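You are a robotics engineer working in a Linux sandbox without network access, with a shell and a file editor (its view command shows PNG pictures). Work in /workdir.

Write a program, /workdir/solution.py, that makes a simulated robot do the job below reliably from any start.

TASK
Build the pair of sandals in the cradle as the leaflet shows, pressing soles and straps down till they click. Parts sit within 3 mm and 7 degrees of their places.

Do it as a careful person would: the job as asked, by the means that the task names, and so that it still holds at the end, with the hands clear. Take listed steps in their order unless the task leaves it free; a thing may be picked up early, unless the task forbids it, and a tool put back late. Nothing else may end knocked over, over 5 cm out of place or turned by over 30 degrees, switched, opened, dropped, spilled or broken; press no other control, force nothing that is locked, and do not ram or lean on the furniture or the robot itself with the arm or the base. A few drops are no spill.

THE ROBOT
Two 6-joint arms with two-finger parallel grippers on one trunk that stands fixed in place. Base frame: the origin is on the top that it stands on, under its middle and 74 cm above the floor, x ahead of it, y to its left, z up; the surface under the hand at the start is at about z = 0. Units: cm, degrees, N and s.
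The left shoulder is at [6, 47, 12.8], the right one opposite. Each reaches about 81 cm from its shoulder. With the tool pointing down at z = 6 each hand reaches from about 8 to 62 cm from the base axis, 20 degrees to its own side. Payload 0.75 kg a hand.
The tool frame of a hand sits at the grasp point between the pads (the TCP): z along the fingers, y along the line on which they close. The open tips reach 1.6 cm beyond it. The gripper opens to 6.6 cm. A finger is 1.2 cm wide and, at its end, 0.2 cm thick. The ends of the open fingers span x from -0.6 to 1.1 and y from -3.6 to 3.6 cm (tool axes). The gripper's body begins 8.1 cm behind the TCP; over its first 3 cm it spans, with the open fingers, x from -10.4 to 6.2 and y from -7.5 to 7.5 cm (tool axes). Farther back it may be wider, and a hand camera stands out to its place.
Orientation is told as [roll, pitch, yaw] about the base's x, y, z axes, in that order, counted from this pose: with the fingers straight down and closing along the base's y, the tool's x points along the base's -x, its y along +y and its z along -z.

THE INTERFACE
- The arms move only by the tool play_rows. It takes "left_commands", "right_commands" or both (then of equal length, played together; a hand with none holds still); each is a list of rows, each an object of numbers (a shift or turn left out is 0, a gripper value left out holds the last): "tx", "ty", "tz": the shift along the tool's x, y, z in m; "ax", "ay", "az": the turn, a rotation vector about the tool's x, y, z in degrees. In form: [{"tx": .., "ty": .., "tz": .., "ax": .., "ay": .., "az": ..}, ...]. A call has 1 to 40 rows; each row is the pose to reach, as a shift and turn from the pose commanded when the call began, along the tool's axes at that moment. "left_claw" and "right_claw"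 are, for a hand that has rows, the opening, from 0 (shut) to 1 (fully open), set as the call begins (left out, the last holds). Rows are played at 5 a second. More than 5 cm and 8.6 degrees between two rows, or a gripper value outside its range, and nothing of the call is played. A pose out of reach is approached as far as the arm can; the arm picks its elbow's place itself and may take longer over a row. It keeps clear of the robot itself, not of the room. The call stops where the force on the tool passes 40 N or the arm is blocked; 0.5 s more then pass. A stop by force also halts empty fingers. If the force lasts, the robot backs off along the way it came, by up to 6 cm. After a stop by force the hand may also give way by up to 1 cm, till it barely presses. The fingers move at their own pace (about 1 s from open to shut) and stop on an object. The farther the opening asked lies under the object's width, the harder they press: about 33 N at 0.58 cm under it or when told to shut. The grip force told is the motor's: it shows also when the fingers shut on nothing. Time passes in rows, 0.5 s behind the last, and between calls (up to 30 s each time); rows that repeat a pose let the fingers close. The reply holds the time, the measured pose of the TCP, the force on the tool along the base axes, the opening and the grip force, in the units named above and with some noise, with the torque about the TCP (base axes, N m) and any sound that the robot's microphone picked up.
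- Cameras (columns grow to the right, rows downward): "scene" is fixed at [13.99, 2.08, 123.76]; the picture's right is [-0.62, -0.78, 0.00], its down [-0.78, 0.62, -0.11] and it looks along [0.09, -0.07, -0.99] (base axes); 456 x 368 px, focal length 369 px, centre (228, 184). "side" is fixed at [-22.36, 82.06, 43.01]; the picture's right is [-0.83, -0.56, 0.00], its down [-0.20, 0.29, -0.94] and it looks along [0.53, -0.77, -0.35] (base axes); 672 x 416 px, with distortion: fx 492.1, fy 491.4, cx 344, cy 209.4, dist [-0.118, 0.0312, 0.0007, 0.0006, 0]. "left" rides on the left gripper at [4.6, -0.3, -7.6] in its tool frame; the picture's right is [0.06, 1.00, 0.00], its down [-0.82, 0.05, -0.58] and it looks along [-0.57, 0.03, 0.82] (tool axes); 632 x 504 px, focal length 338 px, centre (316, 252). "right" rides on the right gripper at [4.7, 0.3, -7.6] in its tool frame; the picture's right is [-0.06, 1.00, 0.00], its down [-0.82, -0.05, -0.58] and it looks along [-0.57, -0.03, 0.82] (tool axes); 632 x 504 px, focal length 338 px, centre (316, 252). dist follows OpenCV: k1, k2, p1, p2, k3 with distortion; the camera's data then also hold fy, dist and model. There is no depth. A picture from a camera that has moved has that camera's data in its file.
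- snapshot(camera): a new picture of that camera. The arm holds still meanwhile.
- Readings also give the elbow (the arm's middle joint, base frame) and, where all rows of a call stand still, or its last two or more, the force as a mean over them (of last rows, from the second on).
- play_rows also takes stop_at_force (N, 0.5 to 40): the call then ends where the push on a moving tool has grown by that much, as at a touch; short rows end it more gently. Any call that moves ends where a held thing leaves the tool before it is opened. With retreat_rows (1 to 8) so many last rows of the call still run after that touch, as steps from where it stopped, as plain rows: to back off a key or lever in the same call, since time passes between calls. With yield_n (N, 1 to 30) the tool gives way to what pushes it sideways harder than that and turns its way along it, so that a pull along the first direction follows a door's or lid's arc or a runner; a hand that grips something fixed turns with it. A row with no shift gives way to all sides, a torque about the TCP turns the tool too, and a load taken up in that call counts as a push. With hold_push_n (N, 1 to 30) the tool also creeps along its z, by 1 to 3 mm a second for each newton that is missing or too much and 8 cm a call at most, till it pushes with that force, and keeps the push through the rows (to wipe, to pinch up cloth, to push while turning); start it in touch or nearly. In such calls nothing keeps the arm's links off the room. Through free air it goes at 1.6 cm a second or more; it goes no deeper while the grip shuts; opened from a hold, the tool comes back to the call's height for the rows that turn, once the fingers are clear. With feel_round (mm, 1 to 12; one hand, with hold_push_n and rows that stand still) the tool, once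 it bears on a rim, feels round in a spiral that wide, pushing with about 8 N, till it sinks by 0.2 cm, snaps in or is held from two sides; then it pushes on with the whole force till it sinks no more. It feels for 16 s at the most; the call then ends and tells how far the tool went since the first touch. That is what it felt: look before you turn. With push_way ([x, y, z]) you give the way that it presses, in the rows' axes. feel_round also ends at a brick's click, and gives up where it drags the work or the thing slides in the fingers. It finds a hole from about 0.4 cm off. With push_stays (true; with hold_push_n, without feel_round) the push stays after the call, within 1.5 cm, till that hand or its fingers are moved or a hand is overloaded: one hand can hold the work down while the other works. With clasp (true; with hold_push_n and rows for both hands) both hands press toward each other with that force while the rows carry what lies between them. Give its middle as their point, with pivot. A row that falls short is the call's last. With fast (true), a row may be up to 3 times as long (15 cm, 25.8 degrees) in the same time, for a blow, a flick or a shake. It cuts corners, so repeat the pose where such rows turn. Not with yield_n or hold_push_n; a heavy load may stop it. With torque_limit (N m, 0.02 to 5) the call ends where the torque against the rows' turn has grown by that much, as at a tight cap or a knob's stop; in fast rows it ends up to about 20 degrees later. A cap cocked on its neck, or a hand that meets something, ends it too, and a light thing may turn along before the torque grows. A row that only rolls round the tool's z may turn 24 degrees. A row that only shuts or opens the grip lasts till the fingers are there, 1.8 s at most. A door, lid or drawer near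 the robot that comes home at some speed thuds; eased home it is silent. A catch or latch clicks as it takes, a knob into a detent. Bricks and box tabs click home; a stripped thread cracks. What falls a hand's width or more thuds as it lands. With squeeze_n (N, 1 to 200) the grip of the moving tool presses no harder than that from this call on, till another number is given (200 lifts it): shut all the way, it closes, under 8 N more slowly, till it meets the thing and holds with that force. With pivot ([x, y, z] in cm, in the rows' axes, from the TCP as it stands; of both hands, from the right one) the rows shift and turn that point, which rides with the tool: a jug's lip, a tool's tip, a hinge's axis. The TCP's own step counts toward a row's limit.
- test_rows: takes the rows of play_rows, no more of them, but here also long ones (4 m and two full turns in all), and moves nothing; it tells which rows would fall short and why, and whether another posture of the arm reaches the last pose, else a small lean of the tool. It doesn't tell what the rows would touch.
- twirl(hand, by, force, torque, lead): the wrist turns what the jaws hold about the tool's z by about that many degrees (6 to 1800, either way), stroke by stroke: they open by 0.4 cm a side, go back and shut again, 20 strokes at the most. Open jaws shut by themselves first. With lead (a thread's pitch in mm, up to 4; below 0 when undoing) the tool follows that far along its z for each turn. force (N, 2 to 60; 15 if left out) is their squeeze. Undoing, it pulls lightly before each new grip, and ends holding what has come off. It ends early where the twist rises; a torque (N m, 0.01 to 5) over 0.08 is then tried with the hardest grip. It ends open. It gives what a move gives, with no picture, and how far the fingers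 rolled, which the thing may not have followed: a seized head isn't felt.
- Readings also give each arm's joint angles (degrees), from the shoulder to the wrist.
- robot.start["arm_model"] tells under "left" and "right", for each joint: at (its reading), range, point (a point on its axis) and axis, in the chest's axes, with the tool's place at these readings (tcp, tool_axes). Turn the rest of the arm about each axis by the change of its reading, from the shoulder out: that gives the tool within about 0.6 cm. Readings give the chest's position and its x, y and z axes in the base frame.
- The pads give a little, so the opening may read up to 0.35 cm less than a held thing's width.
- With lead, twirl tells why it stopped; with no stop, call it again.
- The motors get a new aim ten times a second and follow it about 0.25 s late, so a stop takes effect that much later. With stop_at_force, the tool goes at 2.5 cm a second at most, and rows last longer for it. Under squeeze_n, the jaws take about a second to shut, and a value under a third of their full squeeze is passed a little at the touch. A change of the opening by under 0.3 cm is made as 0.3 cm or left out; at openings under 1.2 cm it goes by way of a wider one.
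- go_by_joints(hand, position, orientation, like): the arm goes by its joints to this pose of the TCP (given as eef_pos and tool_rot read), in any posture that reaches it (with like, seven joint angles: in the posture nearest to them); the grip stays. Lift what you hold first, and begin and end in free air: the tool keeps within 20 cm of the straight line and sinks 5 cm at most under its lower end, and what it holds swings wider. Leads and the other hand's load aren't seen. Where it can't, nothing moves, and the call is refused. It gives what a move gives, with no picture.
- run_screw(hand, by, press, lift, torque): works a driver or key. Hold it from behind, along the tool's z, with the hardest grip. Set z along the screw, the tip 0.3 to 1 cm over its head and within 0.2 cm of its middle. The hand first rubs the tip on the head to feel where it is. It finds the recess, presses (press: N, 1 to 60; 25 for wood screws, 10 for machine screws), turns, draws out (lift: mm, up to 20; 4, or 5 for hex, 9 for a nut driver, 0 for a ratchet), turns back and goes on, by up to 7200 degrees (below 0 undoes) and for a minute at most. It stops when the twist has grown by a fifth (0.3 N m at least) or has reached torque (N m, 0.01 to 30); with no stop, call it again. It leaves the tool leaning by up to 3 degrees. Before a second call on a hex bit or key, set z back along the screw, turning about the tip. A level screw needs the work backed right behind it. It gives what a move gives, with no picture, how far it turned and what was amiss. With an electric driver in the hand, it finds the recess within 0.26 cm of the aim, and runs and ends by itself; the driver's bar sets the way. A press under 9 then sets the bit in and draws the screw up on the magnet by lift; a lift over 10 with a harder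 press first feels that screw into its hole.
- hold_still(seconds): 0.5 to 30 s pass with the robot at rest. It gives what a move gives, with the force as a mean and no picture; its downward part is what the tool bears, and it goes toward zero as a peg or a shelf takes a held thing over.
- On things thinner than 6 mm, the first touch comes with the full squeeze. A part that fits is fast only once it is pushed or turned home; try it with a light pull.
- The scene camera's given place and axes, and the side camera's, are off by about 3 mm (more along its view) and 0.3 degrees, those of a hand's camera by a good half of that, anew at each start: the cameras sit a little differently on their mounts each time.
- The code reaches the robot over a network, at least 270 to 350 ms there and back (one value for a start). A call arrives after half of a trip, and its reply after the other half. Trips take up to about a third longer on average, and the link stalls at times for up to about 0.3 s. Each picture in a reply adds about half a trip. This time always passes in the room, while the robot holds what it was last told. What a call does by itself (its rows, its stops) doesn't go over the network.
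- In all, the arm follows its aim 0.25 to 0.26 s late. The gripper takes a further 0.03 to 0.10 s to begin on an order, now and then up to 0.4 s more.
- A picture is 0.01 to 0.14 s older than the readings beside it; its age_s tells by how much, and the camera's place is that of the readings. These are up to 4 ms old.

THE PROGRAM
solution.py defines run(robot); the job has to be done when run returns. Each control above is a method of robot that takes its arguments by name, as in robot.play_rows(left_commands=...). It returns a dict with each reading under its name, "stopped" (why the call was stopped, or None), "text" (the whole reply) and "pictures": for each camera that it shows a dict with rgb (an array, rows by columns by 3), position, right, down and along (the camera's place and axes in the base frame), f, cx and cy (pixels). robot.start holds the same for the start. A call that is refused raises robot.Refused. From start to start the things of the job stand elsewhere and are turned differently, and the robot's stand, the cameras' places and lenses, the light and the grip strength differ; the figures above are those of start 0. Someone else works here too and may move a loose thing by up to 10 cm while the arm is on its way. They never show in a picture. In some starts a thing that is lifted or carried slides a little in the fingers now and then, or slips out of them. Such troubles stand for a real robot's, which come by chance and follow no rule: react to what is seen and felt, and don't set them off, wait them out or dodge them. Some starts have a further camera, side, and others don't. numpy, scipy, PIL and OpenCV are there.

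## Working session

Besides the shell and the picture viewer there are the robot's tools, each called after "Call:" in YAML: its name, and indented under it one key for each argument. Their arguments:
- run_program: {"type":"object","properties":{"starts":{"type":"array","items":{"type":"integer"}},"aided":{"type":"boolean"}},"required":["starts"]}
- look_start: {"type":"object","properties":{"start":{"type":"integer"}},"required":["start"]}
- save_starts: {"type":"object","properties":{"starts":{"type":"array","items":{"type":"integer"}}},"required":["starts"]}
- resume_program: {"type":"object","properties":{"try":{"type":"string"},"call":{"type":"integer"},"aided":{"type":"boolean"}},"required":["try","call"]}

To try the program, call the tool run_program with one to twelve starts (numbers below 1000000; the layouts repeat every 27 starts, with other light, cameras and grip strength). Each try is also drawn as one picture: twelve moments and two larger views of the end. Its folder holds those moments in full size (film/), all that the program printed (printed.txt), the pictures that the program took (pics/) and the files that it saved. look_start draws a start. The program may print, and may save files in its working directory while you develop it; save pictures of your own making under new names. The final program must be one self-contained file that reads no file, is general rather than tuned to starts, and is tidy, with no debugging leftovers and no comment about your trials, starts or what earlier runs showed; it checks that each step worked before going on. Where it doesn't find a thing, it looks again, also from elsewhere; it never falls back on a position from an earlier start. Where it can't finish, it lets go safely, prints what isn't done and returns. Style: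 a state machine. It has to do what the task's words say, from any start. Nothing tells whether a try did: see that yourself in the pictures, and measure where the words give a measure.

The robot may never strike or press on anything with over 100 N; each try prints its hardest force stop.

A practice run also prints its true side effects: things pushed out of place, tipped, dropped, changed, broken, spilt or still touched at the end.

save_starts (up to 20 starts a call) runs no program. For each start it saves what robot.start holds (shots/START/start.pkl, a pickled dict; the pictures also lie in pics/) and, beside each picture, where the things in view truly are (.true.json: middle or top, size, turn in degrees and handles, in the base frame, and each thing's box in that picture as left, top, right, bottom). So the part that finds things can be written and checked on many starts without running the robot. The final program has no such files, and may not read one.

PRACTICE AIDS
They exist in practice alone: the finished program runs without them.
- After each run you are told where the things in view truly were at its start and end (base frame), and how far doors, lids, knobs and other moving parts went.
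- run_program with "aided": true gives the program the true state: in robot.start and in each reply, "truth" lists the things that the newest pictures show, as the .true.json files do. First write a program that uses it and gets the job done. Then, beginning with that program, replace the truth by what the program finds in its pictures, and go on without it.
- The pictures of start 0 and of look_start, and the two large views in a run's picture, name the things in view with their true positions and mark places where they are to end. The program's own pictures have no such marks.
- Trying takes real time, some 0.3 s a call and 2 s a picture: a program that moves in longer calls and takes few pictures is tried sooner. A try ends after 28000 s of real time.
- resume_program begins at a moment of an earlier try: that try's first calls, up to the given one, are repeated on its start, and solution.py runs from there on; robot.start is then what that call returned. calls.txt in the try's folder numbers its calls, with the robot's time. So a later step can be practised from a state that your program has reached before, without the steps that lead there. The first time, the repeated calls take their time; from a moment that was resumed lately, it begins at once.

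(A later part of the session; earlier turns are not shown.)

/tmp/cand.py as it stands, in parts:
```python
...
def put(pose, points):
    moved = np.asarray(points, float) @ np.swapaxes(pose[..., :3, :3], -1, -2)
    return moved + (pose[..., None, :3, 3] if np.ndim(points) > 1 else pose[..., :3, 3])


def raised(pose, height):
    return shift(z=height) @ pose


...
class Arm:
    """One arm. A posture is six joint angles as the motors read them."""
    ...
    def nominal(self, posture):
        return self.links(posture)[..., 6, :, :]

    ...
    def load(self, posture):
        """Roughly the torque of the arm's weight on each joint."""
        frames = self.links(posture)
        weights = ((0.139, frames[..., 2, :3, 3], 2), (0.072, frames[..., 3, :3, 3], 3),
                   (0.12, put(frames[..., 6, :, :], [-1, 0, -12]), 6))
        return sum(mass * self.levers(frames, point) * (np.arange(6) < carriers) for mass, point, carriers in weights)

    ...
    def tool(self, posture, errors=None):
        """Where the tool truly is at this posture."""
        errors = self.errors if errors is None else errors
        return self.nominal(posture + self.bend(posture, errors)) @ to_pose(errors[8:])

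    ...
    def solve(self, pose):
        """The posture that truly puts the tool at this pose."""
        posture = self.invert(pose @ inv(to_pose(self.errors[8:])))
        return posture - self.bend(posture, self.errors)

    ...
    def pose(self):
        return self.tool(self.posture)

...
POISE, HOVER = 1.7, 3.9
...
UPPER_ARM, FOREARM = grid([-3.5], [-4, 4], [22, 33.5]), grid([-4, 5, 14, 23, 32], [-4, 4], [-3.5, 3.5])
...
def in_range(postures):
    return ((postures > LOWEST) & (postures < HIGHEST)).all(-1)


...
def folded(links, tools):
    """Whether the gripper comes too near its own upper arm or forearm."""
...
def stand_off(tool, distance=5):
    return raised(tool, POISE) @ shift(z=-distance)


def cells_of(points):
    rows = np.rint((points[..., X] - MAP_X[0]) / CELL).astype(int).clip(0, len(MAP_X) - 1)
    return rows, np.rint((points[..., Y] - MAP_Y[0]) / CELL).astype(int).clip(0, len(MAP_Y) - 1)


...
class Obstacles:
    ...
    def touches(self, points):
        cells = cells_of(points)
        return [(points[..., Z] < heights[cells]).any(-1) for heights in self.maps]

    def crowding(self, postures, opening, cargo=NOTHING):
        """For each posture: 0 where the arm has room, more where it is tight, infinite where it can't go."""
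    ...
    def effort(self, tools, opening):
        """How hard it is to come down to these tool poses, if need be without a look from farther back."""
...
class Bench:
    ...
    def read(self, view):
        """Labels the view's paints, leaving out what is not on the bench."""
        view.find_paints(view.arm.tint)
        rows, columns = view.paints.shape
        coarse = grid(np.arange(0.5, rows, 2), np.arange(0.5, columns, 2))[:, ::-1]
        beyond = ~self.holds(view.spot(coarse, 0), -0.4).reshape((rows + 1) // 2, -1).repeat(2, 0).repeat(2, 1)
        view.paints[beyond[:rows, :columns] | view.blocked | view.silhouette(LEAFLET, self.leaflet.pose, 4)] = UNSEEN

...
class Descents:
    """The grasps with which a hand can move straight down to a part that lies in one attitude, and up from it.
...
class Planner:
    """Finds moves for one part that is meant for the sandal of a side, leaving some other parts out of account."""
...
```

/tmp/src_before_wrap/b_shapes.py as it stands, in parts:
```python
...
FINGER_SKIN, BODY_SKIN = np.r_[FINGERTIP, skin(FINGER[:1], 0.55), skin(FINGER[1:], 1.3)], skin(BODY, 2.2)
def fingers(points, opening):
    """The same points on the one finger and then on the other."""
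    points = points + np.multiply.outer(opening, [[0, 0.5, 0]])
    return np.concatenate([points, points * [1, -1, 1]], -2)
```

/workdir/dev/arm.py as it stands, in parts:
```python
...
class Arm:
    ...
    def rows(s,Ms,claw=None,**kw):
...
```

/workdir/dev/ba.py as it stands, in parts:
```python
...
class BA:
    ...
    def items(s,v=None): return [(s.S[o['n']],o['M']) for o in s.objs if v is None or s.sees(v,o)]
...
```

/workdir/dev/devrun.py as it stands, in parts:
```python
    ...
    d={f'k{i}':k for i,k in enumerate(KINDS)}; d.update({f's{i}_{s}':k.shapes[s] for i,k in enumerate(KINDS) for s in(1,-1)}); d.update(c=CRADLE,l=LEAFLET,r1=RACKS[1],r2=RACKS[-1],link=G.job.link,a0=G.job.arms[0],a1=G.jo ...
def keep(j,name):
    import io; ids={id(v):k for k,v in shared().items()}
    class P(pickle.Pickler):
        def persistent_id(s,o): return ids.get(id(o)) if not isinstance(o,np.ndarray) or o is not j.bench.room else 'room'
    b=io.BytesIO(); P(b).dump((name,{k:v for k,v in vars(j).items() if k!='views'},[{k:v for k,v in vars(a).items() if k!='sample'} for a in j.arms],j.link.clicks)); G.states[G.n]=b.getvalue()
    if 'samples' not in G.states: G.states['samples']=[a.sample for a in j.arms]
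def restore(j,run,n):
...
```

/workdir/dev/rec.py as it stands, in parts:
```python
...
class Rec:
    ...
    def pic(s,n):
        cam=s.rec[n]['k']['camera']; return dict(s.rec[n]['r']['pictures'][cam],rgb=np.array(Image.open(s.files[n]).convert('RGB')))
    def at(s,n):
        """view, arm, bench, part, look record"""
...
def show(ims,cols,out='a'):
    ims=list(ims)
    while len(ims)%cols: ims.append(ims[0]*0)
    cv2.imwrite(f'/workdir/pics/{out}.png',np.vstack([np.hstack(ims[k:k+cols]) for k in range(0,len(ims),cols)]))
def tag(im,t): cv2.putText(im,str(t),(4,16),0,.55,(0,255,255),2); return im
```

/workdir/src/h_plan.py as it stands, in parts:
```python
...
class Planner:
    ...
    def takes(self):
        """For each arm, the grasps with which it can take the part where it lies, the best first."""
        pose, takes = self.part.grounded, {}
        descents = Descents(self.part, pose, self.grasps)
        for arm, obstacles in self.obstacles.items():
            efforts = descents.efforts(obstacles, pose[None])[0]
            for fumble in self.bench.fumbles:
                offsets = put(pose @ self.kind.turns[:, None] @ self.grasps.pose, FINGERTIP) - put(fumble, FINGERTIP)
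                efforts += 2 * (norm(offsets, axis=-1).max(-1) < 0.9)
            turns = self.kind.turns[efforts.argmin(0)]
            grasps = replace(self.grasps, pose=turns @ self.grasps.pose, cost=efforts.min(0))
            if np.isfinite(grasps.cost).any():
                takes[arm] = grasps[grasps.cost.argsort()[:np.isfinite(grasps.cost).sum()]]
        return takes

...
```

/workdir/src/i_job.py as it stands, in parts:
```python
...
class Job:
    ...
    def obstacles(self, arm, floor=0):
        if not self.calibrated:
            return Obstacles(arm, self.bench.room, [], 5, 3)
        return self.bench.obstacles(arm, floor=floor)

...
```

```bash
cd /workdir && python3 - <<'EOF'
import sys,pickle; sys.path[:0]=['/workdir/src']
class Text(str): pass
class U(pickle.Unpickler):
    def find_class(s,m,n):
        if m=='__main__': print('unknown class in my log:',n); return Text
        return super().find_class(m,n)
d=U(open('runs/036_start145/rec.pkl','rb')).load()
print({k:type(v).__name__ for k,v in d['rec'][240]['r'].items()})
for e in d['rec']: e['r']['text']=''.join(e['r']['text'])
print(d['rec'][244]['r']['text'][:900])
EOF
```

```text
unknown class in my log: Robot
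{'stopped': 'NoneType', 'text': 'str', 't': 'float', 'left_eef_pos': 'list', 'left_tool_rot': 'list', 'left_contact_force': 'list', 'left_wrist_torque': 'list', 'left_opening': 'float', 'left_finger_force': 'float', 'left_joint angles': 'list', 'left_elbow': 'list', 'left hand out of reach, approached as far as the arm can': 'str', 'right_eef_pos': 'list', 'right_tool_rot': 'list', 'right_contact_force': 'list', 'right_wrist_torque': 'list', 'right_opening': 'float', 'right_finger_force': 'float', 'right_joint angles': 'list', 'right_elbow': 'list', "left joints allow a turn about the tool's z of": 'list', 'chest position': 'list', 'chest axes': 'list', 'truth': 'list', 'pictures': 'dict'}
t: 524.9
left_eef_pos: [10.4, 34.05, 6.97]
left_tool_rot: [-3.1, 27.9, -60.5]
left_contact_force: [0.3, -1.6, 2.7]
left_wrist_torque: [0.04, 0.07, 0.03]
left_opening: 4.11
left_finger_force: 0.1
left_joint angles: [64.2, -12.3, 0.0, 141.1, 4.9, 79.0, 2.2]
left_elbow: [5.8, 47.49, 43.4]
right_eef_pos: [22.59, -46.96, 28.5]
right_tool_rot: [0.0, 0.4, -0.2]
right_contact_force: [1.7, 0.0, 0.5]
right_wrist_torque: [-0.03, -0.05, -0.01]
right_opening: 6.55
right_finger_force: 0.0
right_joint angles: [0.2, -34.9, 0.0, 110.1, 0.0, 105.2, 0.3]
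right_elbow: [-6.3, -47.0, 40.8]
left joints allow a turn about the tool's z of: [170.0, -170.0]
chest position: [-0.01, 0.01, 12.83]
chest axes: [[1.0, 0.0, 0.0], [0.0, 1.0, 0.0], [0.0, 0.0, 1.0]]
```

```bash
cd /workdir && python3 - <<'EOF'
import sys,pickle; sys.path[:0]=['/workdir/src']
p='dev/devrun.py'; s=open(p).read()
s=s.replace("G.states['samples']=[a.sample for a in j.arms]","G.states['samples']=[bare(a.sample) for a in j.arms]").replace("def keep(j,name):","def bare(v):\n    import copy; v=copy.copy(v); vars(v).pop('arm',None); return v\ndef keep(j,name):")
open(p,'w').write(s)
class Dummy: pass
class U(pickle.Unpickler):
    def find_class(s,m,n): return Dummy if m=='__main__' else super().find_class(m,n)
d=U(open('runs/036_start145/rec.pkl','rb')).load()
for v in d['states']['samples']: vars(v).pop('arm',None)
pickle.dump(d,open('runs/036_start145/rec.pkl','wb'))
EOF
python3 - <<'EOF'
import sys; sys.path[:0]=['/workdir/dev']
from rec import *
R=Rec('036')
a=Arm(None,'left')
for n in range(235,254):
    e=R.rec[n]
    if e['c']=='snapshot': continue
    r=e['r']; q=np.delete(r['left_joint angles'],2)*a.signs
    nxt=R.rec[n+1]['before']['left']
    print(n,e['c'],len(e['k'].get('left_commands',[])),'q',q,'cmd',nxt,'F',r['left_contact_force'],r['left_eef_pos'],[(k,v) for k,v in r.items() if 'reach' in k or 'short' in k or 'itself' in k])
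EOF
python3 - <<'EOF'
import sys; sys.path[:0]=['/workdir/dev']
from rec import *
import collections
c=collections.Counter(); rows=[]
for d in sorted(glob.glob('/workdir/runs/02[4-9]_*')+glob.glob('/workdir/runs/030_*')):
    try: rec=pickle.load(open(d+'/rec.pkl','rb'))['rec']
    except Exception as x: continue
    for e,f in zip(rec,rec[1:]):
        for k,v in e['r'].items():
            if 'reach' in k or 'short' in k or 'itself' in k or 'could' in k:
                h='left' if k.startswith('left') else 'right'; a=Arm(None,h)
                c[k,str(v)[:150]]+=1; rows.append((d[14:],e['n'],h,np.delete(e['r'][h+'_joint angles'],2)*a.signs,f['before'][h]))
for k,v in c.most_common(12): print(v,k)
for r in rows[:40]: print(*r)
print(len(rows))
EOF
```

```text
235 play_rows 0 q [  0.3 -35.3 110.3   0.1 105.   -0.3] cmd [  0.25 -35.38 109.78   0.19 105.13  -0.3 ] F [-0.3, -0.6, 0.1] [22.51, 47.09, 28.5] []
236 play_rows 0 q [  0.3 -35.3 110.3   0.1 105.   -0.3] cmd [  0.25 -35.38 109.78   0.19 105.13  -0.3 ] F [0.3, 0.1, 0.4] [22.51, 47.09, 28.5] []
237 play_rows 13 q [-62.9  -9.9 136.   -2.7  82.4  -1.2] cmd [-63.08 -10.06 135.89  -2.87  82.7   -1.25] F [1.8, -1.6, 2.4] [12.22, 32.82, 8.18] []
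239 play_rows 4 q [-63.3  -9.2 143.5  -3.4  74.4  -1.4] cmd [-63.23  -9.56 143.72  -3.13  74.42  -1.2 ] F [-0.7, -1.1, 2.2] [10.8, 34.9, 4.91] []
240 play_rows 2 q [-63.3  -8.9 143.6  -3.4  74.   -1.3] cmd [-63.08  -8.91 144.38  -2.75  73.3   -1.  ] F [-0.1, -2.5, 2.6] [10.86, 34.87, 4.75] [('left hand out of reach, approached as far as the arm can', "row 2 (row 2: the arm would meet the robot's body; short by 0.4 cm and 0.0 degrees)")]
241 play_rows 4 q [-63.3  -8.9 143.6  -3.3  74.   -1.3] cmd [-62.69  -7.67 145.37  -2.09  71.31  -0.59] F [0.7, -1.0, 2.9] [10.85, 34.89, 4.74] [('left hand out of reach, approached as far as the arm can', "row 1 (row 1: the arm would meet the robot's body; short by 0.4 cm and 0.0 degrees)")]
242 play_rows 3 q [-64.1 -10.8 142.3  -4.2  76.9  -2.1] cmd [-63.23  -9.56 143.72  -3.13  74.42  -1.2 ] F [-1.4, 1.0, 1.8] [10.51, 34.49, 5.98] []
243 play_rows 2 q [-63.   -9.3 143.9  -3.4  73.8  -0.8] cmd [-62.32  -7.32 145.6   -1.97  70.78  -0.28] F [-0.4, -0.9, 1.9] [10.87, 34.98, 4.75] []
244 play_rows 4 q [-63.   -9.1 143.9  -3.4  73.7  -0.7] cmd [-62.21  -5.71 146.28  -1.3   68.94  -0.28] F [-1.2, -1.0, 2.0] [10.88, 34.99, 4.67] [('left hand out of reach, approached as far as the arm can', "row 1 (row 1: the arm would meet the robot's body; short by 0.4 cm and 0.0 degrees)")]
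245 play_rows 4 q [-64.2 -12.3 141.1  -4.9  79.   -2.2] cmd [-63.23  -9.56 143.72  -3.13  74.42  -1.2 ] F [0.3, -1.6, 2.7] [10.4, 34.05, 6.97] []
246 play_rows 2 q [-63.4  -9.9 143.4  -3.8  75.2  -1.3] cmd [-62.24  -5.83 146.84  -1.23  68.71  -0.14] F [-0.8, -0.9, 1.8] [10.68, 34.85, 5.27] [('left hand out of reach, approached as far as the arm can', "row 2 (row 2: the arm would meet the robot's body; short by 0.8 cm and 1.0 degrees)")]
247 play_rows 4 q [-63.4  -9.9 143.4  -3.8  75.2  -1.3] cmd [-61.76  -3.56 148.07  -0.16  65.47   0.29] F [-0.6, -0.9, 3.0] [10.68, 34.87, 5.25] [('left hand out of reach, approached as far as the arm can', "row 1 (row 1: the arm would meet the robot's body; short by 0.6 cm and 0.0 degrees)")]
248 play_rows 4 q [-64.6 -14.5 138.5  -6.2  82.8  -3.5] cmd [-63.23  -9.56 143.72  -3.13  74.42  -1.2 ] F [-0.7, -2.1, 2.1] [10.15, 33.31, 8.82] []
249 play_rows 2 q [-63.9 -11.6 142.8  -4.4  77.5  -1.6] cmd [-63.91 -11.65 142.84  -4.4   77.46  -1.6 ] F [-0.2, -1.8, 3.1] [10.3, 34.81, 6.15] [('left hand out of reach, approached as far as the arm can', "row 2 (row 2: the arm would meet the robot's body; short by 1.4 cm and 1.0 degrees)")]
250 play_rows 7 q [-63.9 -11.5 142.9  -4.3  77.4  -1.5] cmd [-63.91 -11.65 142.84  -4.4   77.46  -1.6 ] F [1.2, -0.2, 2.2] [10.33, 34.85, 6.1] []
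251 play_rows 3 q [-63.9 -14.9 141.3  -4.3  82.1  -1.6] cmd [-63.91 -15.23 140.89  -4.28  82.04  -1.6 ] F [-0.2, 1.0, -4.0] [10.26, 34.96, 7.96] []
252 go_by_joints 0 q [-63.9 -14.9 141.3  -4.3  82.   -1.6] cmd [-63.91 -15.23 140.89  -4.28  82.04  -1.6 ] F [0.4, -1.1, -2.0] [10.28, 34.9, 7.99] []
253 play_rows 3 q [-63.6 -17.3 139.   -4.2  86.9  -1.7] cmd [-63.66 -18.2  138.25  -4.08  86.96  -2.08] F [-0.9, -0.3, -5.0] [10.35, 34.88, 9.97] []
1 ('left hand out of reach, approached as far as the arm can', "row 3 (row 3: the arm would meet the robot's body; short by 0.3 cm and 0.0 degrees)")
028_start62 750 left [ -41.5  -24.1  155.7  -51.9   40.2 -104.7] [-41.21 -21.53 157.19 -56.17  37.88 -99.31]
1
```

```bash
cd /workdir && cat > dev/base.py <<'EOF'
import sys; sys.path[:0]=['/workdir/dev']
from rec import *
R=Rec('036'); v,a,B,part,L=R.at(238)
print(part.middle, a.errors, 'room at part',B.room[cells_of(part.middle)])
P=Planner(B,[a],part,1); ob=P.obstacles[a]; pose=part.grounded
D=Descents(part,pose,P.grasps); tools=pose@D.tools
q=a.solve(tools); ok=in_range(q); eff=ob.effort(tools,D.openings)
print(len(tools),'descents',ok.sum(),'in range',np.isfinite(eff).sum(),'finite')
links=a.links(np.nan_to_num(q)); 
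for i in np.argsort(np.where(ok,np.minimum(eff,99),999)):
    if not ok[i]: break
    if D.openings[i]>3.5: continue
    tips=put(tools[i],fingers(FINGER_SKIN,D.openings[i])); body=put(tools[i],BODY_SKIN)
    t=[int(x) for x in ob.touches(tips)]; b=[int(x) for x in ob.touches(body)]
    rb=np.hypot(*(body[:,:2]-[6,47]).T); 
    print(q[i].round(0),f'eff {eff[i]:.1f} tips',t,'body',b,'fold',int(folded(links[[i]],tools[[i]])[0]),f'body r min {rb.min():.1f} at z {body[rb.argmin(),2]:.1f}; below17 {rb[body[:,2]<17].min():.1f}', f'tips r {np.hypot(*(tips[:,:2]-[6,47]).T)[tips[:,2]<5].min():.1f}')
EOF
python3 dev/base.py | head -70; sed -n 268,289p src/b_shapes.py
```

```text
[11.25 36.25  0.79] [-0.3   0.54 -0.75  2.24  1.19 -0.03  0.02  0.03 -0.01  0.04 -0.12  0.16  0.1   0.  ] room at part 0.0
240 descents 172 in range 2 finite
[-63.  -4. 146.  -3.  68.  -1.] eff 8.3 tips [0, 1, 1, 1] body [0, 0, 0, 0] fold 0 body r min 10.9 at z 11.6; below17 10.9 tips r 11.3
[-64. -34. 162.  -2.  50.  -3.] eff inf tips [1, 1, 1, 1] body [1, 1, 1, 1] fold 0 body r min 6.1 at z 9.6; below17 6.1 tips r 10.4
[ -63.  -35.  163.   -2.   51. -157.] eff inf tips [1, 1, 1, 1] body [1, 1, 1, 1] fold 1 body r min 2.1 at z 14.3; below17 2.1 tips r 9.3
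[-64. -34. 162.  -2.  50.   9.] eff inf tips [1, 1, 1, 1] body [1, 1, 1, 1] fold 1 body r min 5.8 at z 9.6; below17 5.8 tips r 10.1
[-65. -34. 162.  -2.  50.  33.] eff inf tips [1, 1, 1, 1] body [1, 1, 1, 1] fold 0 body r min 6.4 at z 9.6; below17 6.4 tips r 9.2
[ -63.  -35.  163.   -2.   51. -145.] eff inf tips [1, 1, 1, 1] body [1, 1, 1, 1] fold 1 body r min 4.3 at z 13.2; below17 4.3 tips r 8.8
[-65. -34. 162.  -2.  50.  21.] eff inf tips [1, 1, 1, 1] body [1, 1, 1, 1] fold 1 body r min 5.8 at z 9.6; below17 5.8 tips r 9.7
[ -90.  -37.  165.   17.   52. -100.] eff inf tips [1, 1, 1, 1] body [1, 1, 1, 1] fold 1 body r min 3.1 at z 12.3; below17 3.1 tips r 6.9
[-86.  -7. 149.  11.  65.  16.] eff inf tips [1, 1, 1, 1] body [0, 0, 0, 0] fold 0 body r min 10.0 at z 11.6; below17 10.0 tips r 10.2
[ -85.   -9.  150.   11.   66. -163.] eff inf tips [1, 1, 1, 1] body [1, 1, 1, 1] fold 0 body r min 7.9 at z 14.6; below17 7.9 tips r 10.0
[-74.  -5. 147.   4.  67.   8.] eff inf tips [1, 1, 1, 1] body [0, 0, 0, 0] fold 0 body r min 10.3 at z 11.6; below17 10.3 tips r 10.8
[-63. -34. 162.  -2.  51. -50.] eff inf tips [1, 1, 1, 1] body [1, 1, 1, 1] fold 1 body r min 5.0 at z 10.6; below17 5.0 tips r 8.5
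[-38. -39. 166. -21.  52.  95.] eff inf tips [1, 1, 1, 1] body [1, 1, 1, 1] fold 1 body r min 2.7 at z 12.3; below17 2.7 tips r 6.9
[-56. -19. 154.  -7.  58. -15.] eff inf tips [1, 1, 1, 1] body [1, 1, 1, 1] fold 0 body r min 7.9 at z 10.9; below17 7.9 tips r 10.5
[-35. -38. 166. -21.  52. -82.] eff inf tips [1, 1, 1, 1] body [1, 1, 1, 1] fold 1 body r min 2.7 at z 12.3; below17 2.7 tips r 7.5
[ -83.  -25.  159.   11.   56. -138.] eff inf tips [1, 1, 1, 1] body [1, 1, 1, 1] fold 1 body r min 5.4 at z 11.1; below17 5.4 tips r 8.9
[-63. -18. 154.  -3.  58.  -1.] eff inf tips [0, 0, 1, 1] body [0, 0, 1, 1] fold 0 body r min 8.3 at z 10.9; below17 8.3 tips r 11.3
[-78. -21. 156.   7.  57.  26.] eff inf tips [1, 1, 1, 1] body [1, 1, 1, 1] fold 0 body r min 7.9 at z 11.0; below17 7.9 tips r 9.6
[ -77.  -22.  156.    7.   58. -153.] eff inf tips [1, 1, 1, 1] body [1, 1, 1, 1] fold 0 body r min 6.3 at z 16.7; below17 6.3 tips r 9.4
[ -70.  -20.  155.    2.   59. -167.] eff inf tips [1, 1, 1, 1] body [1, 1, 1, 1] fold 1 body r min 4.5 at z 16.7; below17 4.5 tips r 10.3
[-71. -19. 154.   2.  58.  12.] eff inf tips [1, 1, 1, 1] body [0, 1, 1, 1] fold 0 body r min 7.9 at z 10.9; below17 7.9 tips r 10.6
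[-65. -35. 163.  -2.  51. 105.] eff inf tips [1, 1, 1, 1] body [1, 1, 1, 1] fold 1 body r min 4.0 at z 10.6; below17 4.0 tips r 8.4
[-63. -34. 162.  -2.  51. -73.] eff inf tips [1, 1, 1, 1] body [1, 1, 1, 1] fold 1 body r min 4.0 at z 10.6; below17 4.0 tips r 8.1
[-63. -34. 162.  -2.  51. -61.] eff inf tips [1, 1, 1, 1] body [1, 1, 1, 1] fold 1 body r min 4.1 at z 10.6; below17 4.1 tips r 8.2
[-64. -35. 163.  -2.  51. 117.] eff inf tips [1, 1, 1, 1] body [1, 1, 1, 1] fold 1 body r min 4.2 at z 10.6; below17 4.2 tips r 8.3
[-65. -35. 163.  -2.  51.  93.] eff inf tips [1, 1, 1, 1] body [1, 1, 1, 1] fold 1 body r min 4.4 at z 11.5; below17 4.4 tips r 8.5
[-63. -34. 162.  -2.  51. -85.] eff inf tips [1, 1, 1, 1] body [1, 1, 1, 1] fold 1 body r min 4.4 at z 10.6; below17 4.4 tips r 8.3
[-64. -34. 162.  -2.  50. -26.] eff inf tips [1, 1, 1, 1] body [1, 1, 1, 1] fold 1 body r min 6.0 at z 9.6; below17 6.0 tips r 9.6
[-64. -35. 163.  -2.  51. 130.] eff inf tips [1, 1, 1, 1] body [1, 1, 1, 1] fold 1 body r min 5.3 at z 10.6; below17 5.3 tips r 8.4
[-65. -34. 162.  -2.  51.  81.] eff inf tips [1, 1, 1, 1] body [1, 1, 1, 1] fold 1 body r min 4.4 at z 11.5; below17 4.4 tips r 8.2
[-63. -34. 162.  -2.  51. -97.] eff inf tips [1, 1, 1, 1] body [1, 1, 1, 1] fold 1 body r min 4.4 at z 11.5; below17 4.4 tips r 8.6
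[-64. -35. 163.  -2.  51. 142.] eff inf tips [1, 1, 1, 1] body [1, 1, 1, 1] fold 1 body r min 5.0 at z 11.0; below17 5.0 tips r 8.6
[-63. -34. 162.  -2.  50. -38.] eff inf tips [1, 1, 1, 1] body [1, 1, 1, 1] fold 0 body r min 6.5 at z 10.6; below17 6.5 tips r 9.0
[ -62.  -34.  162.   -2.   51. -109.] eff inf tips [1, 1, 1, 1] body [1, 1, 1, 1] fold 1 body r min 4.0 at z 10.6; below17 4.0 tips r 8.4
[-65. -34. 162.  -2.  51.  69.] eff inf tips [1, 1, 1, 1] body [1, 1, 1, 1] fold 1 body r min 3.9 at z 10.6; below17 3.9 tips r 8.1
[-63. -35. 163.  -2.  51. 166.] eff inf tips [1, 1, 1, 1] body [1, 1, 1, 1] fold 1 body r min 1.0 at z 14.3; below17 1.0 tips r 9.7
[-64. -35. 163.  -2.  51. 154.] eff inf tips [1, 1, 1, 1] body [1, 1, 1, 1] fold 1 body r min 2.9 at z 14.3; below17 2.9 tips r 9.1
[-65. -34. 162.  -2.  51.  57.] eff inf tips [1, 1, 1, 1] body [1, 1, 1, 1] fold 1 body r min 4.3 at z 10.6; below17 4.3 tips r 8.3
[ -62.  -34.  162.   -2.   51. -121.] eff inf tips [1, 1, 1, 1] body [1, 1, 1, 1] fold 1 body r min 4.5 at z 10.6; below17 4.5 tips r 8.3
[ -63.  -35.  162.   -2.   51. -133.] eff inf tips [1, 1, 1, 1] body [1, 1, 1, 1] fold 1 body r min 5.7 at z 10.6; below17 5.7 tips r 8.4
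[-64. -34. 162.  -2.  50. -14.] eff inf tips [1, 1, 1, 1] body [1, 1, 1, 1] fold 1 body r min 5.7 at z 9.6; below17 5.7 tips r 9.9
[-65. -34. 162.  -2.  50.  45.] eff inf tips [1, 1, 1, 1] body [1, 1, 1, 1] fold 1 body r min 5.5 at z 10.6; below17 5.5 tips r 8.6
[ 11.  -7. 165. -39.  64. -18.] eff inf tips [1, 1, 1, 1] body [1, 1, 1, 1] fold 1 body r min 2.7 at z 8.5; below17 2.7 tips r 5.9
[ 11.  -9. 165. -39.  65. 161.] eff inf tips [1, 1, 1, 1] body [1, 1, 1, 1] fold 1 body r min 2.7 at z 9.0; below17 2.7 tips r 5.9
[-90.   9. 142.  13.  76.  10.] eff inf tips [1, 1, 1, 1] body [0, 0, 0, 0] fold 0 body r min 12.3 at z 7.8; below17 12.3 tips r 10.3
[-63.  11. 137.  -3.  79.  -1.] eff inf tips [0, 1, 1, 1] body [0, 0, 0, 0] fold 0 body r min 14.0 at z 11.5; below17 14.0 tips r 11.3
[-136.   -6.  164.   34.   64.   18.] eff inf tips [1, 1, 1, 1] body [1, 1, 1, 1] fold 1 body r min 3.2 at z 9.9; below17 3.2 tips r 6.3
[-21.   4. 148. -26.  71. -15.] eff inf tips [1, 1, 1, 1] body [0, 0, 1, 1] fold 0 body r min 8.9 at z 7.8; below17 8.9 tips r 9.4
[-135.   -8.  163.   34.   65. -161.] eff inf tips [1, 1, 1, 1] body [1, 1, 1, 1] fold 1 body r min 3.1 at z 9.7; below17 3.1 tips r 6.3
[-21.   3. 149. -26.  72. 165.] eff inf tips [1, 1, 1, 1] body [0, 0, 1, 1] fold 0 body r min 8.6 at z 8.3; below17 8.6 tips r 9.6
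[-35.   8. 142. -18.  75. -11.] eff inf tips [1, 1, 1, 1] body [0, 0, 1, 1] fold 0 body r min 11.8 at z 7.8; below17 11.8 tips r 10.3
[-119.    0.  155.   27.   68.   16.] eff inf tips [1, 1, 1, 1] body [1, 1, 1, 1] fold 0 body r min 6.0 at z 9.9; below17 6.0 tips r 8.2
[-118.   -1.  155.   28.   69. -163.] eff inf tips [1, 1, 1, 1] body [1, 1, 1, 1] fold 0 body r min 6.1 at z 9.7; below17 6.1 tips r 8.3
[ -6.  -2. 157. -33.  68. 163.] eff inf tips [1, 1, 1, 1] body [1, 1, 1, 1] fold 0 body r min 5.5 at z 9.7; below17 5.5 tips r 7.9
[ -6.  -1. 156. -33.  67. -17.] eff inf tips [1, 1, 1, 1] body [1, 1, 1, 1] fold 0 body r min 5.4 at z 9.9; below17 5.4 tips r 7.9
[-104.    4.  148.   20.   73. -165.] eff inf tips [1, 1, 1, 1] body [0, 0, 1, 1] fold 0 body r min 9.1 at z 8.3; below17 9.1 tips r 9.7
[-104.    5.  147.   20.   72.   14.] eff inf tips [1, 1, 1, 1] body [0, 0, 0, 1] fold 0 body r min 9.4 at z 7.8; below17 9.4 tips r 9.6
[-49.  10. 138. -11.  78.  -6.] eff inf tips [1, 1, 1, 1] body [0, 0, 0, 0] fold 0 body r min 13.3 at z 11.5; below17 13.3 tips r 10.7
[-30. -14. 155. -23.  63. 154.] eff inf tips [1, 1, 1, 1] body [1, 1, 1, 1] fold 0 body r min 6.8 at z 10.9; below17 6.8 tips r 9.2
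[-29. -12. 154. -23.  62. -26.] eff inf tips [1, 1, 1, 1] body [1, 1, 1, 1] fold 0 body r min 6.7 at z 10.9; below17 6.7 tips r 9.1
[-76.  11. 138.   5.  78.   5.] eff inf tips [1, 1, 1, 1] body [0, 0, 0, 0] fold 0 body r min 13.4 at z 11.5; below17 13.4 tips r 10.7
[-116.  -28.  166.   30.   59. -134.] eff inf tips [1, 1, 1, 1] body [1, 1, 1, 1] fold 1 body r min 3.1 at z 9.0; below17 3.1 tips r 6.4
[-40.  -8. 150. -16.  65. -18.] eff inf tips [1, 1, 1, 1] body [0, 0, 0, 1] fold 0 body r min 9.8 at z 8.6; below17 9.8 tips r 10.0
[-118.  -27.  166.   29.   58.   43.] eff inf tips [1, 1, 1, 1] body [1, 1, 1, 1] fold 1 body r min 3.1 at z 9.9; below17 3.1 tips r 6.6
[-106.  -19.  159.   24.   61. -145.] eff inf tips [1, 1, 1, 1] body [1, 1, 1, 1] fold 1 body r min 4.7 at z 10.9; below17 4.7 tips r 8.2
[-108.  -18.  159.   24.   60.   33.] eff inf tips [1, 1, 1, 1] body [1, 1, 1, 1] fold 1 body r min 4.6 at z 10.9; below17 4.6 tips r 8.4
[-19. -21. 161. -30.  61. 144.] eff inf tips [1, 1, 1, 1] body [1, 1, 1, 1] fold 1 body r min 4.4 at z 10.9; below17 4.4 tips r 7.9
[-18. -19. 160. -29.  60. -35.] eff inf tips [1, 1, 1, 1] body [1, 1, 1, 1] fold 1 body r min 4.4 at z 10.9; below17 4.4 tips r 8.2
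PAD, TIP = np.array([0.28, 0, 1.3]), np.array([0.28, 0, 1.8])


def skin(pieces, spacing):
    """Points spread over the surfaces of convex pieces."""
    points = [*pieces]
    for piece in pieces:
        for a, b, c in piece[ConvexHull(piece).simplices]:
            parts = np.linspace(0, 1, int(max(norm(b - a), norm(c - a), norm(c - b)) / spacing) + 2)
            parts = grid(parts, parts)
            points.append(a + parts[parts.sum(1) < 1.001] @ [b - a, c - a])
    points = np.concatenate(points)
    return points[np.unique(np.floor(points / spacing), axis=0, return_index=True)[1]]


FINGER_SKIN, BODY_SKIN = np.r_[FINGERTIP, skin(FINGER[:1], 0.55), skin(FINGER[1:], 1.3)], skin(BODY, 2.2)


def fingers(points, opening):
    """The same points on the one finger and then on the other."""
    points = points + np.multiply.outer(opening, [[0, 0.5, 0]])
    return np.concatenate([points, points * [1, -1, 1]], -2)
```

```bash
cd /workdir && python3 - <<'EOF'
import sys; sys.path[:0]=['/workdir/dev']
from rec import *
R=Rec('036'); ims=[]
for n in (238,255,257,259):
    if n in R.files: ims.append(tag(np.ascontiguousarray(R.pic(n)['rgb'][::-1,::-1,::-1]),n))
for n in sorted(R.files):
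    if 253<n<260 and n not in (255,257,259): ims.append(tag(np.ascontiguousarray(R.pic(n)['rgb'][::-1,::-1,::-1]),n))
show([(im*1.5).clip(0,255).astype('u1') for im in ims[:4]],2)
EOF
```

```text
(no output)
```

View /workdir/pics/a.png

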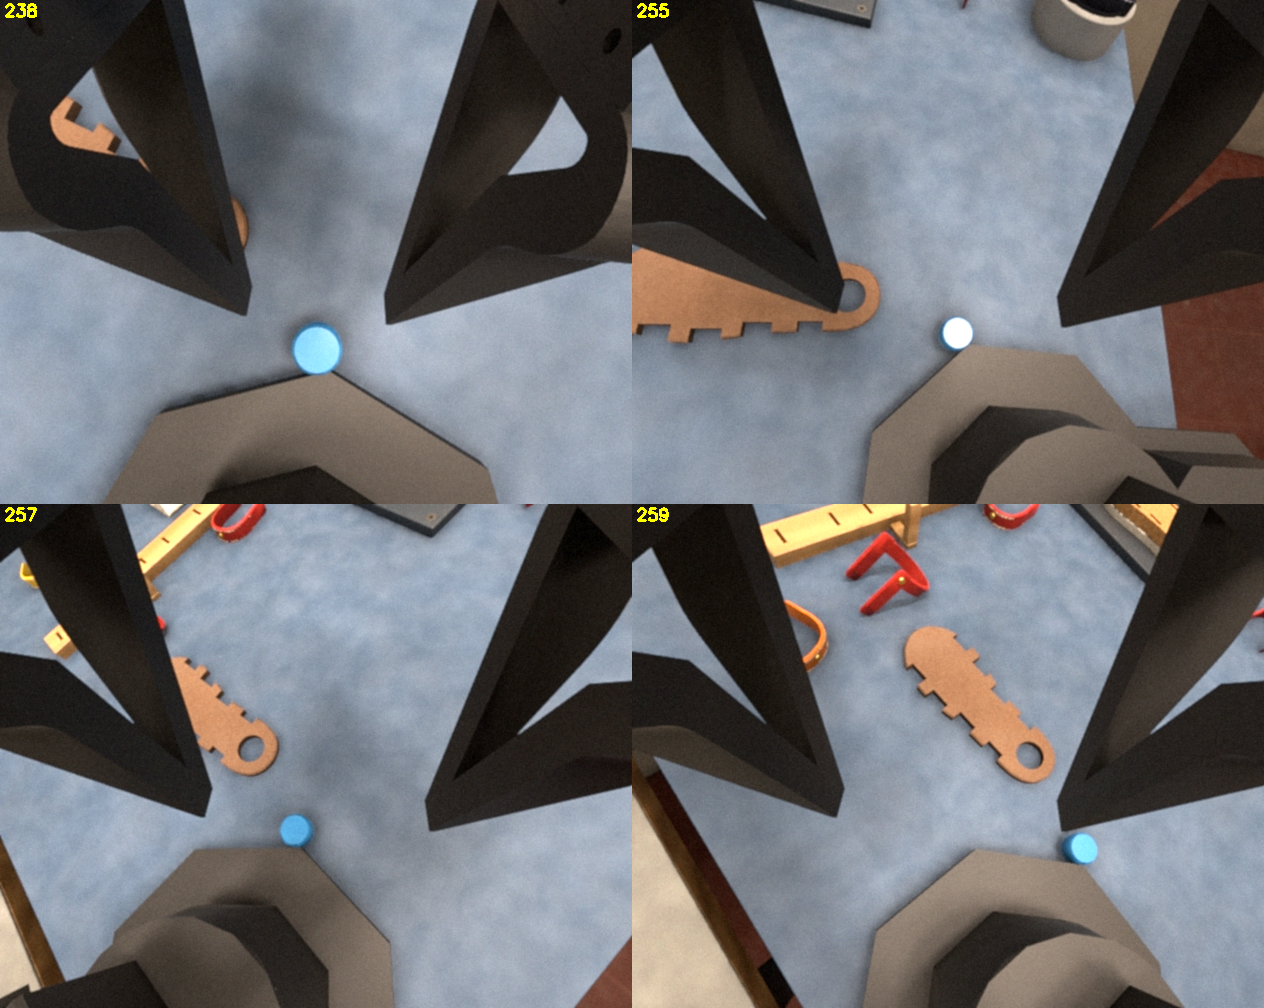

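```bash
cd /workdir && cat > dev/base2.py <<'EOF'
import sys; sys.path[:0]=['/workdir/dev']
from rec import *
R=Rec('036'); v,a,B,part,L=R.at(238)
P=Planner(B,[a],part,1); ob=P.obstacles[a]; pose=part.grounded
D=Descents(part,pose,P.grasps); tools=pose@D.tools; q=a.solve(tools)
i=np.nanargmin(norm(q-[-63,11,137,-3,79,-1],axis=1)); t=tools[i]
qs=a.solve(np.array([t,raised(t,HOVER),stand_off(t)])); print(qs, ob.crowding(qs,D.openings[i]), folded(a.links(qs),a.tool(qs)))
ln=a.links(qs[0])
for name,pts in (('body',put(t,BODY_SKIN)),('upper',put(ln[1],UPPER_ARM)),('fore',put(ln[2],FOREARM))): print(name,'min z',pts[:,2].min().round(2),pts[pts[:,2].argmin()],[int(x) for x in ob.touches(pts)])
def geo(c):
    T=a.nominal(c); body=put(T,BODY_SKIN); r=np.hypot(*(body[:,:2]-[6,47]).T); tips=put(T,fingers(FINGER_SKIN,4.1)); rt=np.hypot(*(tips[:,:2]-[6,47]).T)
    loc=put(inv(a.links(c)[1])@T,BODY_SKIN); loc[:,2]-=loc[:,2].clip(0,30)
    return f'{c.round(1)} lump r {r.min():.2f} z {body[r.argmin(),2]:.1f} to upper {norm(loc,axis=1).min():.2f} tips r {rt[tips[:,2]<6].min(initial=99):.2f} z {tips[:,2].min():.2f}'
print('accepted',geo(R.rec[240]['before']['left'])); print('refused ',geo(R.rec[241]['before']['left']))
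for run in('026_start37','029_start64'):
    S=Rec(run); 
    ns=[n for n,l in S.looks.items() if l['state']=='take' and l['part'][0]==2 and l['hand']=='left']
    for n in range(ns[0]-3,ns[-1]+4): print(run,n,S.rec[n]['c'],geo(S.rec[n+1]['before']['left']))
a=Arm(None,'left'); print('028 refused',geo(np.array([-41.21,-21.53,157.19,-56.17,37.88,-99.31])))
EOF
python3 dev/base2.py
```

```text
[[-62.71  11.18 137.    -2.88  78.82  -0.58]
 [-62.71   4.05 135.59  -2.87  87.34  -0.68]
 [-62.59   7.72 127.07  -2.78  92.19  -0.64]] [inf 1.3 0. ] [False False False]
body min z 0.9 [15.44 23.3   0.9 ] [0, 0, 0, 0]
upper min z 35.06 [ 2.83 44.43 35.06] [0, 0, 0, 0]
fore min z 12.03 [14.18 22.41 12.03] [0, 0, 0, 0]
accepted [-63.2  -9.6 143.7  -3.1  74.4  -1.2] lump r 10.58 z 13.9 to upper 10.64 tips r 11.28 z 3.25
refused  [-63.1  -8.9 144.4  -2.7  73.3  -1. ] lump r 10.42 z 13.4 to upper 10.44 tips r 11.10 z 2.78
026_start37 266 play_rows [-62.5  -9.2 143.4  -4.1  74.5  -2.5] lump r 10.70 z 13.9 to upper 10.76 tips r 11.35 z 3.26
026_start37 267 play_rows [-62.   -8.3 144.   -3.8  73.3  -2.1] lump r 10.57 z 13.4 to upper 10.59 tips r 11.17 z 2.72
026_start37 268 play_rows [-61.7  -6.8 144.6  -3.5  71.6  -1.9] lump r 10.54 z 12.7 to upper 10.54 tips r 11.08 z 2.02
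026_start37 269 snapshot [-61.7  -6.8 144.6  -3.5  71.6  -1.9] lump r 10.54 z 12.7 to upper 10.54 tips r 11.08 z 2.02
026_start37 270 play_rows [-61.7  -3.5 145.7  -3.5  67.2  -1.8] lump r 10.52 z 11.0 to upper 10.67 tips r 11.07 z 0.35
026_start37 271 play_rows [-61.7  -3.5 145.7  -3.5  67.2  -1.8] lump r 10.52 z 11.0 to upper 10.67 tips r 11.07 z 0.35
026_start37 272 play_rows [-62.  -16.2 138.8  -3.4  85.2  -2.9] lump r 10.88 z 18.4 to upper 12.01 tips r 99.00 z 7.76
029_start64 384 play_rows [-66.   -9.5 143.6  -1.6  74.8   1.1] lump r 10.71 z 14.0 to upper 10.78 tips r 11.40 z 3.31
029_start64 385 play_rows [-65.7  -8.4 144.2  -1.1  73.2   1.1] lump r 10.66 z 13.3 to upper 10.68 tips r 11.32 z 2.68
029_start64 386 play_rows [-65.4  -7.5 144.6  -1.   72.2   1.4] lump r 10.66 z 12.9 to upper 10.66 tips r 11.28 z 2.23
029_start64 387 snapshot [-65.4  -7.5 144.6  -1.   72.2   1.4] lump r 10.66 z 12.9 to upper 10.66 tips r 11.28 z 2.23
029_start64 388 play_rows [-65.4  -4.6 145.6  -1.   68.2   1.3] lump r 10.64 z 11.4 to upper 10.73 tips r 11.26 z 0.74
029_start64 389 play_rows [-65.4  -4.6 145.6  -1.   68.2   1.3] lump r 10.64 z 11.4 to upper 10.73 tips r 11.26 z 0.74
029_start64 390 play_rows [-65.2 -16.6 138.5  -0.9  86.1   2.1] lump r 10.97 z 18.8 to upper 12.22 tips r 99.00 z 8.05
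029_start64 391 snapshot [-65.2 -16.6 138.5  -0.9  86.1   2.1] lump r 10.97 z 18.8 to upper 12.22 tips r 99.00 z 8.05
029_start64 392 play_rows [-72.1   4.7 113.9  20.1  60.1  71.3] lump r 27.75 z 19.1 to upper 27.15 tips r 99.00 z 6.87
029_start64 393 play_rows [-75.5  15.2 101.1  30.7  47.1 106.9] lump r 35.95 z 27.5 to upper 30.84 tips r 99.00 z 7.80
029_start64 394 play_rows [-75.5  15.2 101.1  30.7  47.1 106.9] lump r 35.95 z 27.5 to upper 30.84 tips r 99.00 z 7.80
029_start64 395 play_rows [-75.4  15.8 101.7  30.6  47.3 106.9] lump r 35.97 z 26.9 to upper 30.77 tips r 99.00 z 6.94
029_start64 396 play_rows [-75.4  12.9  98.5  29.2  50.5 109.3] lump r 35.88 z 30.3 to upper 31.06 tips r 99.00 z 10.84
029_start64 397 go_by_joints [-75.4  12.9  98.5  29.2  50.5 109.3] lump r 35.88 z 30.3 to upper 31.06 tips r 99.00 z 10.84
029_start64 398 snapshot [-75.4  12.9  98.5  29.2  50.5 109.3] lump r 35.88 z 30.3 to upper 31.06 tips r 99.00 z 10.84
029_start64 399 play_rows [-75.4  13.2  98.6  29.1  50.5 109.2] lump r 35.94 z 30.1 to upper 31.05 tips r 99.00 z 10.49
029_start64 400 play_rows [-75.4  13.2  98.6  29.1  50.5 109.2] lump r 35.94 z 30.1 to upper 31.05 tips r 99.00 z 10.49
029_start64 401 play_rows [-75.7  11.   95.8  27.5  53.7 111.7] lump r 35.71 z 32.9 to upper 31.23 tips r 99.00 z 13.56
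029_start64 402 play_rows [-75.4  10.   93.2  26.4  57.2 113.6] lump r 35.72 z 34.9 to upper 31.33 tips r 99.00 z 15.52
029_start64 403 play_rows [-52.3 -10.3  99.9   0.7  86.6  47.4] lump r 23.64 z 33.7 to upper 26.66 tips r 99.00 z 21.67
029_start64 404 play_rows [-49.6 -12.7 100.7  -2.3  90.1  39.6] lump r 22.70 z 35.0 to upper 26.47 tips r 99.00 z 22.58
029_start64 405 snapshot [-49.6 -12.7 100.7  -2.3  90.1  39.6] lump r 22.70 z 35.0 to upper 26.47 tips r 99.00 z 22.58
029_start64 406 play_rows [-74.    3.6  82.2  -2.4  92.2 -40.3] lump r 31.00 z 34.8 to upper 29.58 tips r 99.00 z 22.68
029_start64 407 snapshot [-74.    3.6  82.2  -2.4  92.2 -40.3] lump r 31.00 z 34.8 to upper 29.58 tips r 99.00 z 22.68
029_start64 408 play_rows [  0.2 -35.4 109.8   0.2 105.1   0.3] lump r 10.31 z 38.8 to upper 21.57 tips r 99.00 z 26.97
029_start64 409 play_rows [  0.2 -35.4 109.8   0.2 105.1   0.3] lump r 10.31 z 38.8 to upper 21.57 tips r 99.00 z 26.97
029_start64 410 snapshot [  0.2 -35.4 109.8   0.2 105.1   0.3] lump r 10.31 z 38.8 to upper 21.57 tips r 99.00 z 26.97
029_start64 411 play_rows [  0.2 -35.4 109.8   0.2 105.1   0.3] lump r 10.31 z 38.8 to upper 21.57 tips r 99.00 z 26.97
029_start64 412 snapshot [  0.2 -35.4 109.8   0.2 105.1   0.3] lump r 10.31 z 38.8 to upper 21.57 tips r 99.00 z 26.97
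029_start64 413 play_rows [  0.2 -35.4 109.8   0.2 105.1   0.3] lump r 10.31 z 38.8 to upper 21.57 tips r 99.00 z 26.97
029_start64 414 play_rows [-75.1  12.5  98.5  -2.4  66.7 -86.3] lump r 33.20 z 20.4 to upper 30.77 tips r 99.00 z 8.17
029_start64 415 snapshot [-75.1  12.5  98.5  -2.4  66.7 -86.3] lump r 33.20 z 20.4 to upper 30.77 tips r 99.00 z 8.17
029_start64 416 play_rows [-75.2  15.7 103.   -2.7  59.8 -86.3] lump r 32.92 z 16.1 to upper 30.79 tips r 37.49 z 3.80
029_start64 417 play_rows [-75.   16.3 103.3  -2.1  59.1 -86.3] lump r 32.96 z 15.6 to upper 30.85 tips r 37.41 z 3.28
029_start64 418 play_rows [-74.7  16.5 103.8  -1.9  58.1 -86. ] lump r 32.89 z 15.2 to upper 30.86 tips r 37.01 z 2.85
029_start64 419 snapshot [-74.7  16.5 103.8  -1.9  58.1 -86. ] lump r 32.89 z 15.2 to upper 30.86 tips r 37.01 z 2.85
029_start64 420 play_rows [-74.7  18.1 104.9  -1.8  55.4 -86. ] lump r 32.91 z 13.6 to upper 31.04 tips r 35.93 z 1.24
029_start64 421 play_rows [-74.7  18.1 104.9  -1.8  55.4 -86. ] lump r 32.91 z 13.6 to upper 31.04 tips r 35.93 z 1.24
029_start64 422 play_rows [-74.6  14.3 101.7  -2.   60.8 -85.7] lump r 33.18 z 17.5 to upper 31.00 tips r 39.25 z 5.35
028 refused [-41.2 -21.5 157.2 -56.2  37.9 -99.3] lump r 9.30 z 9.4 to upper 9.91 tips r 22.10 z 3.41
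```

```bash
cd /workdir && md5sum solution.py dev/candidate_035.py && wc -l src/*.py && ls runs | tail -8
```

```text
f1b28a77b8f404f3080d6f3d0a0df179  solution.py
f1b28a77b8f404f3080d6f3d0a0df179  dev/candidate_035.py
    86 src/a_geometry.py
   289 src/b_shapes.py
   235 src/c_vision.py
   220 src/d_arm.py
   211 src/e_kinds.py
   148 src/e_room.py
   161 src/f_sight.py
   376 src/g_bench.py
   193 src/h_plan.py
   466 src/i_job.py
  2385 total
035_start140
035_start141
035_start142
035_start143
035_start144
035_start145
035_start146
036_start145
```

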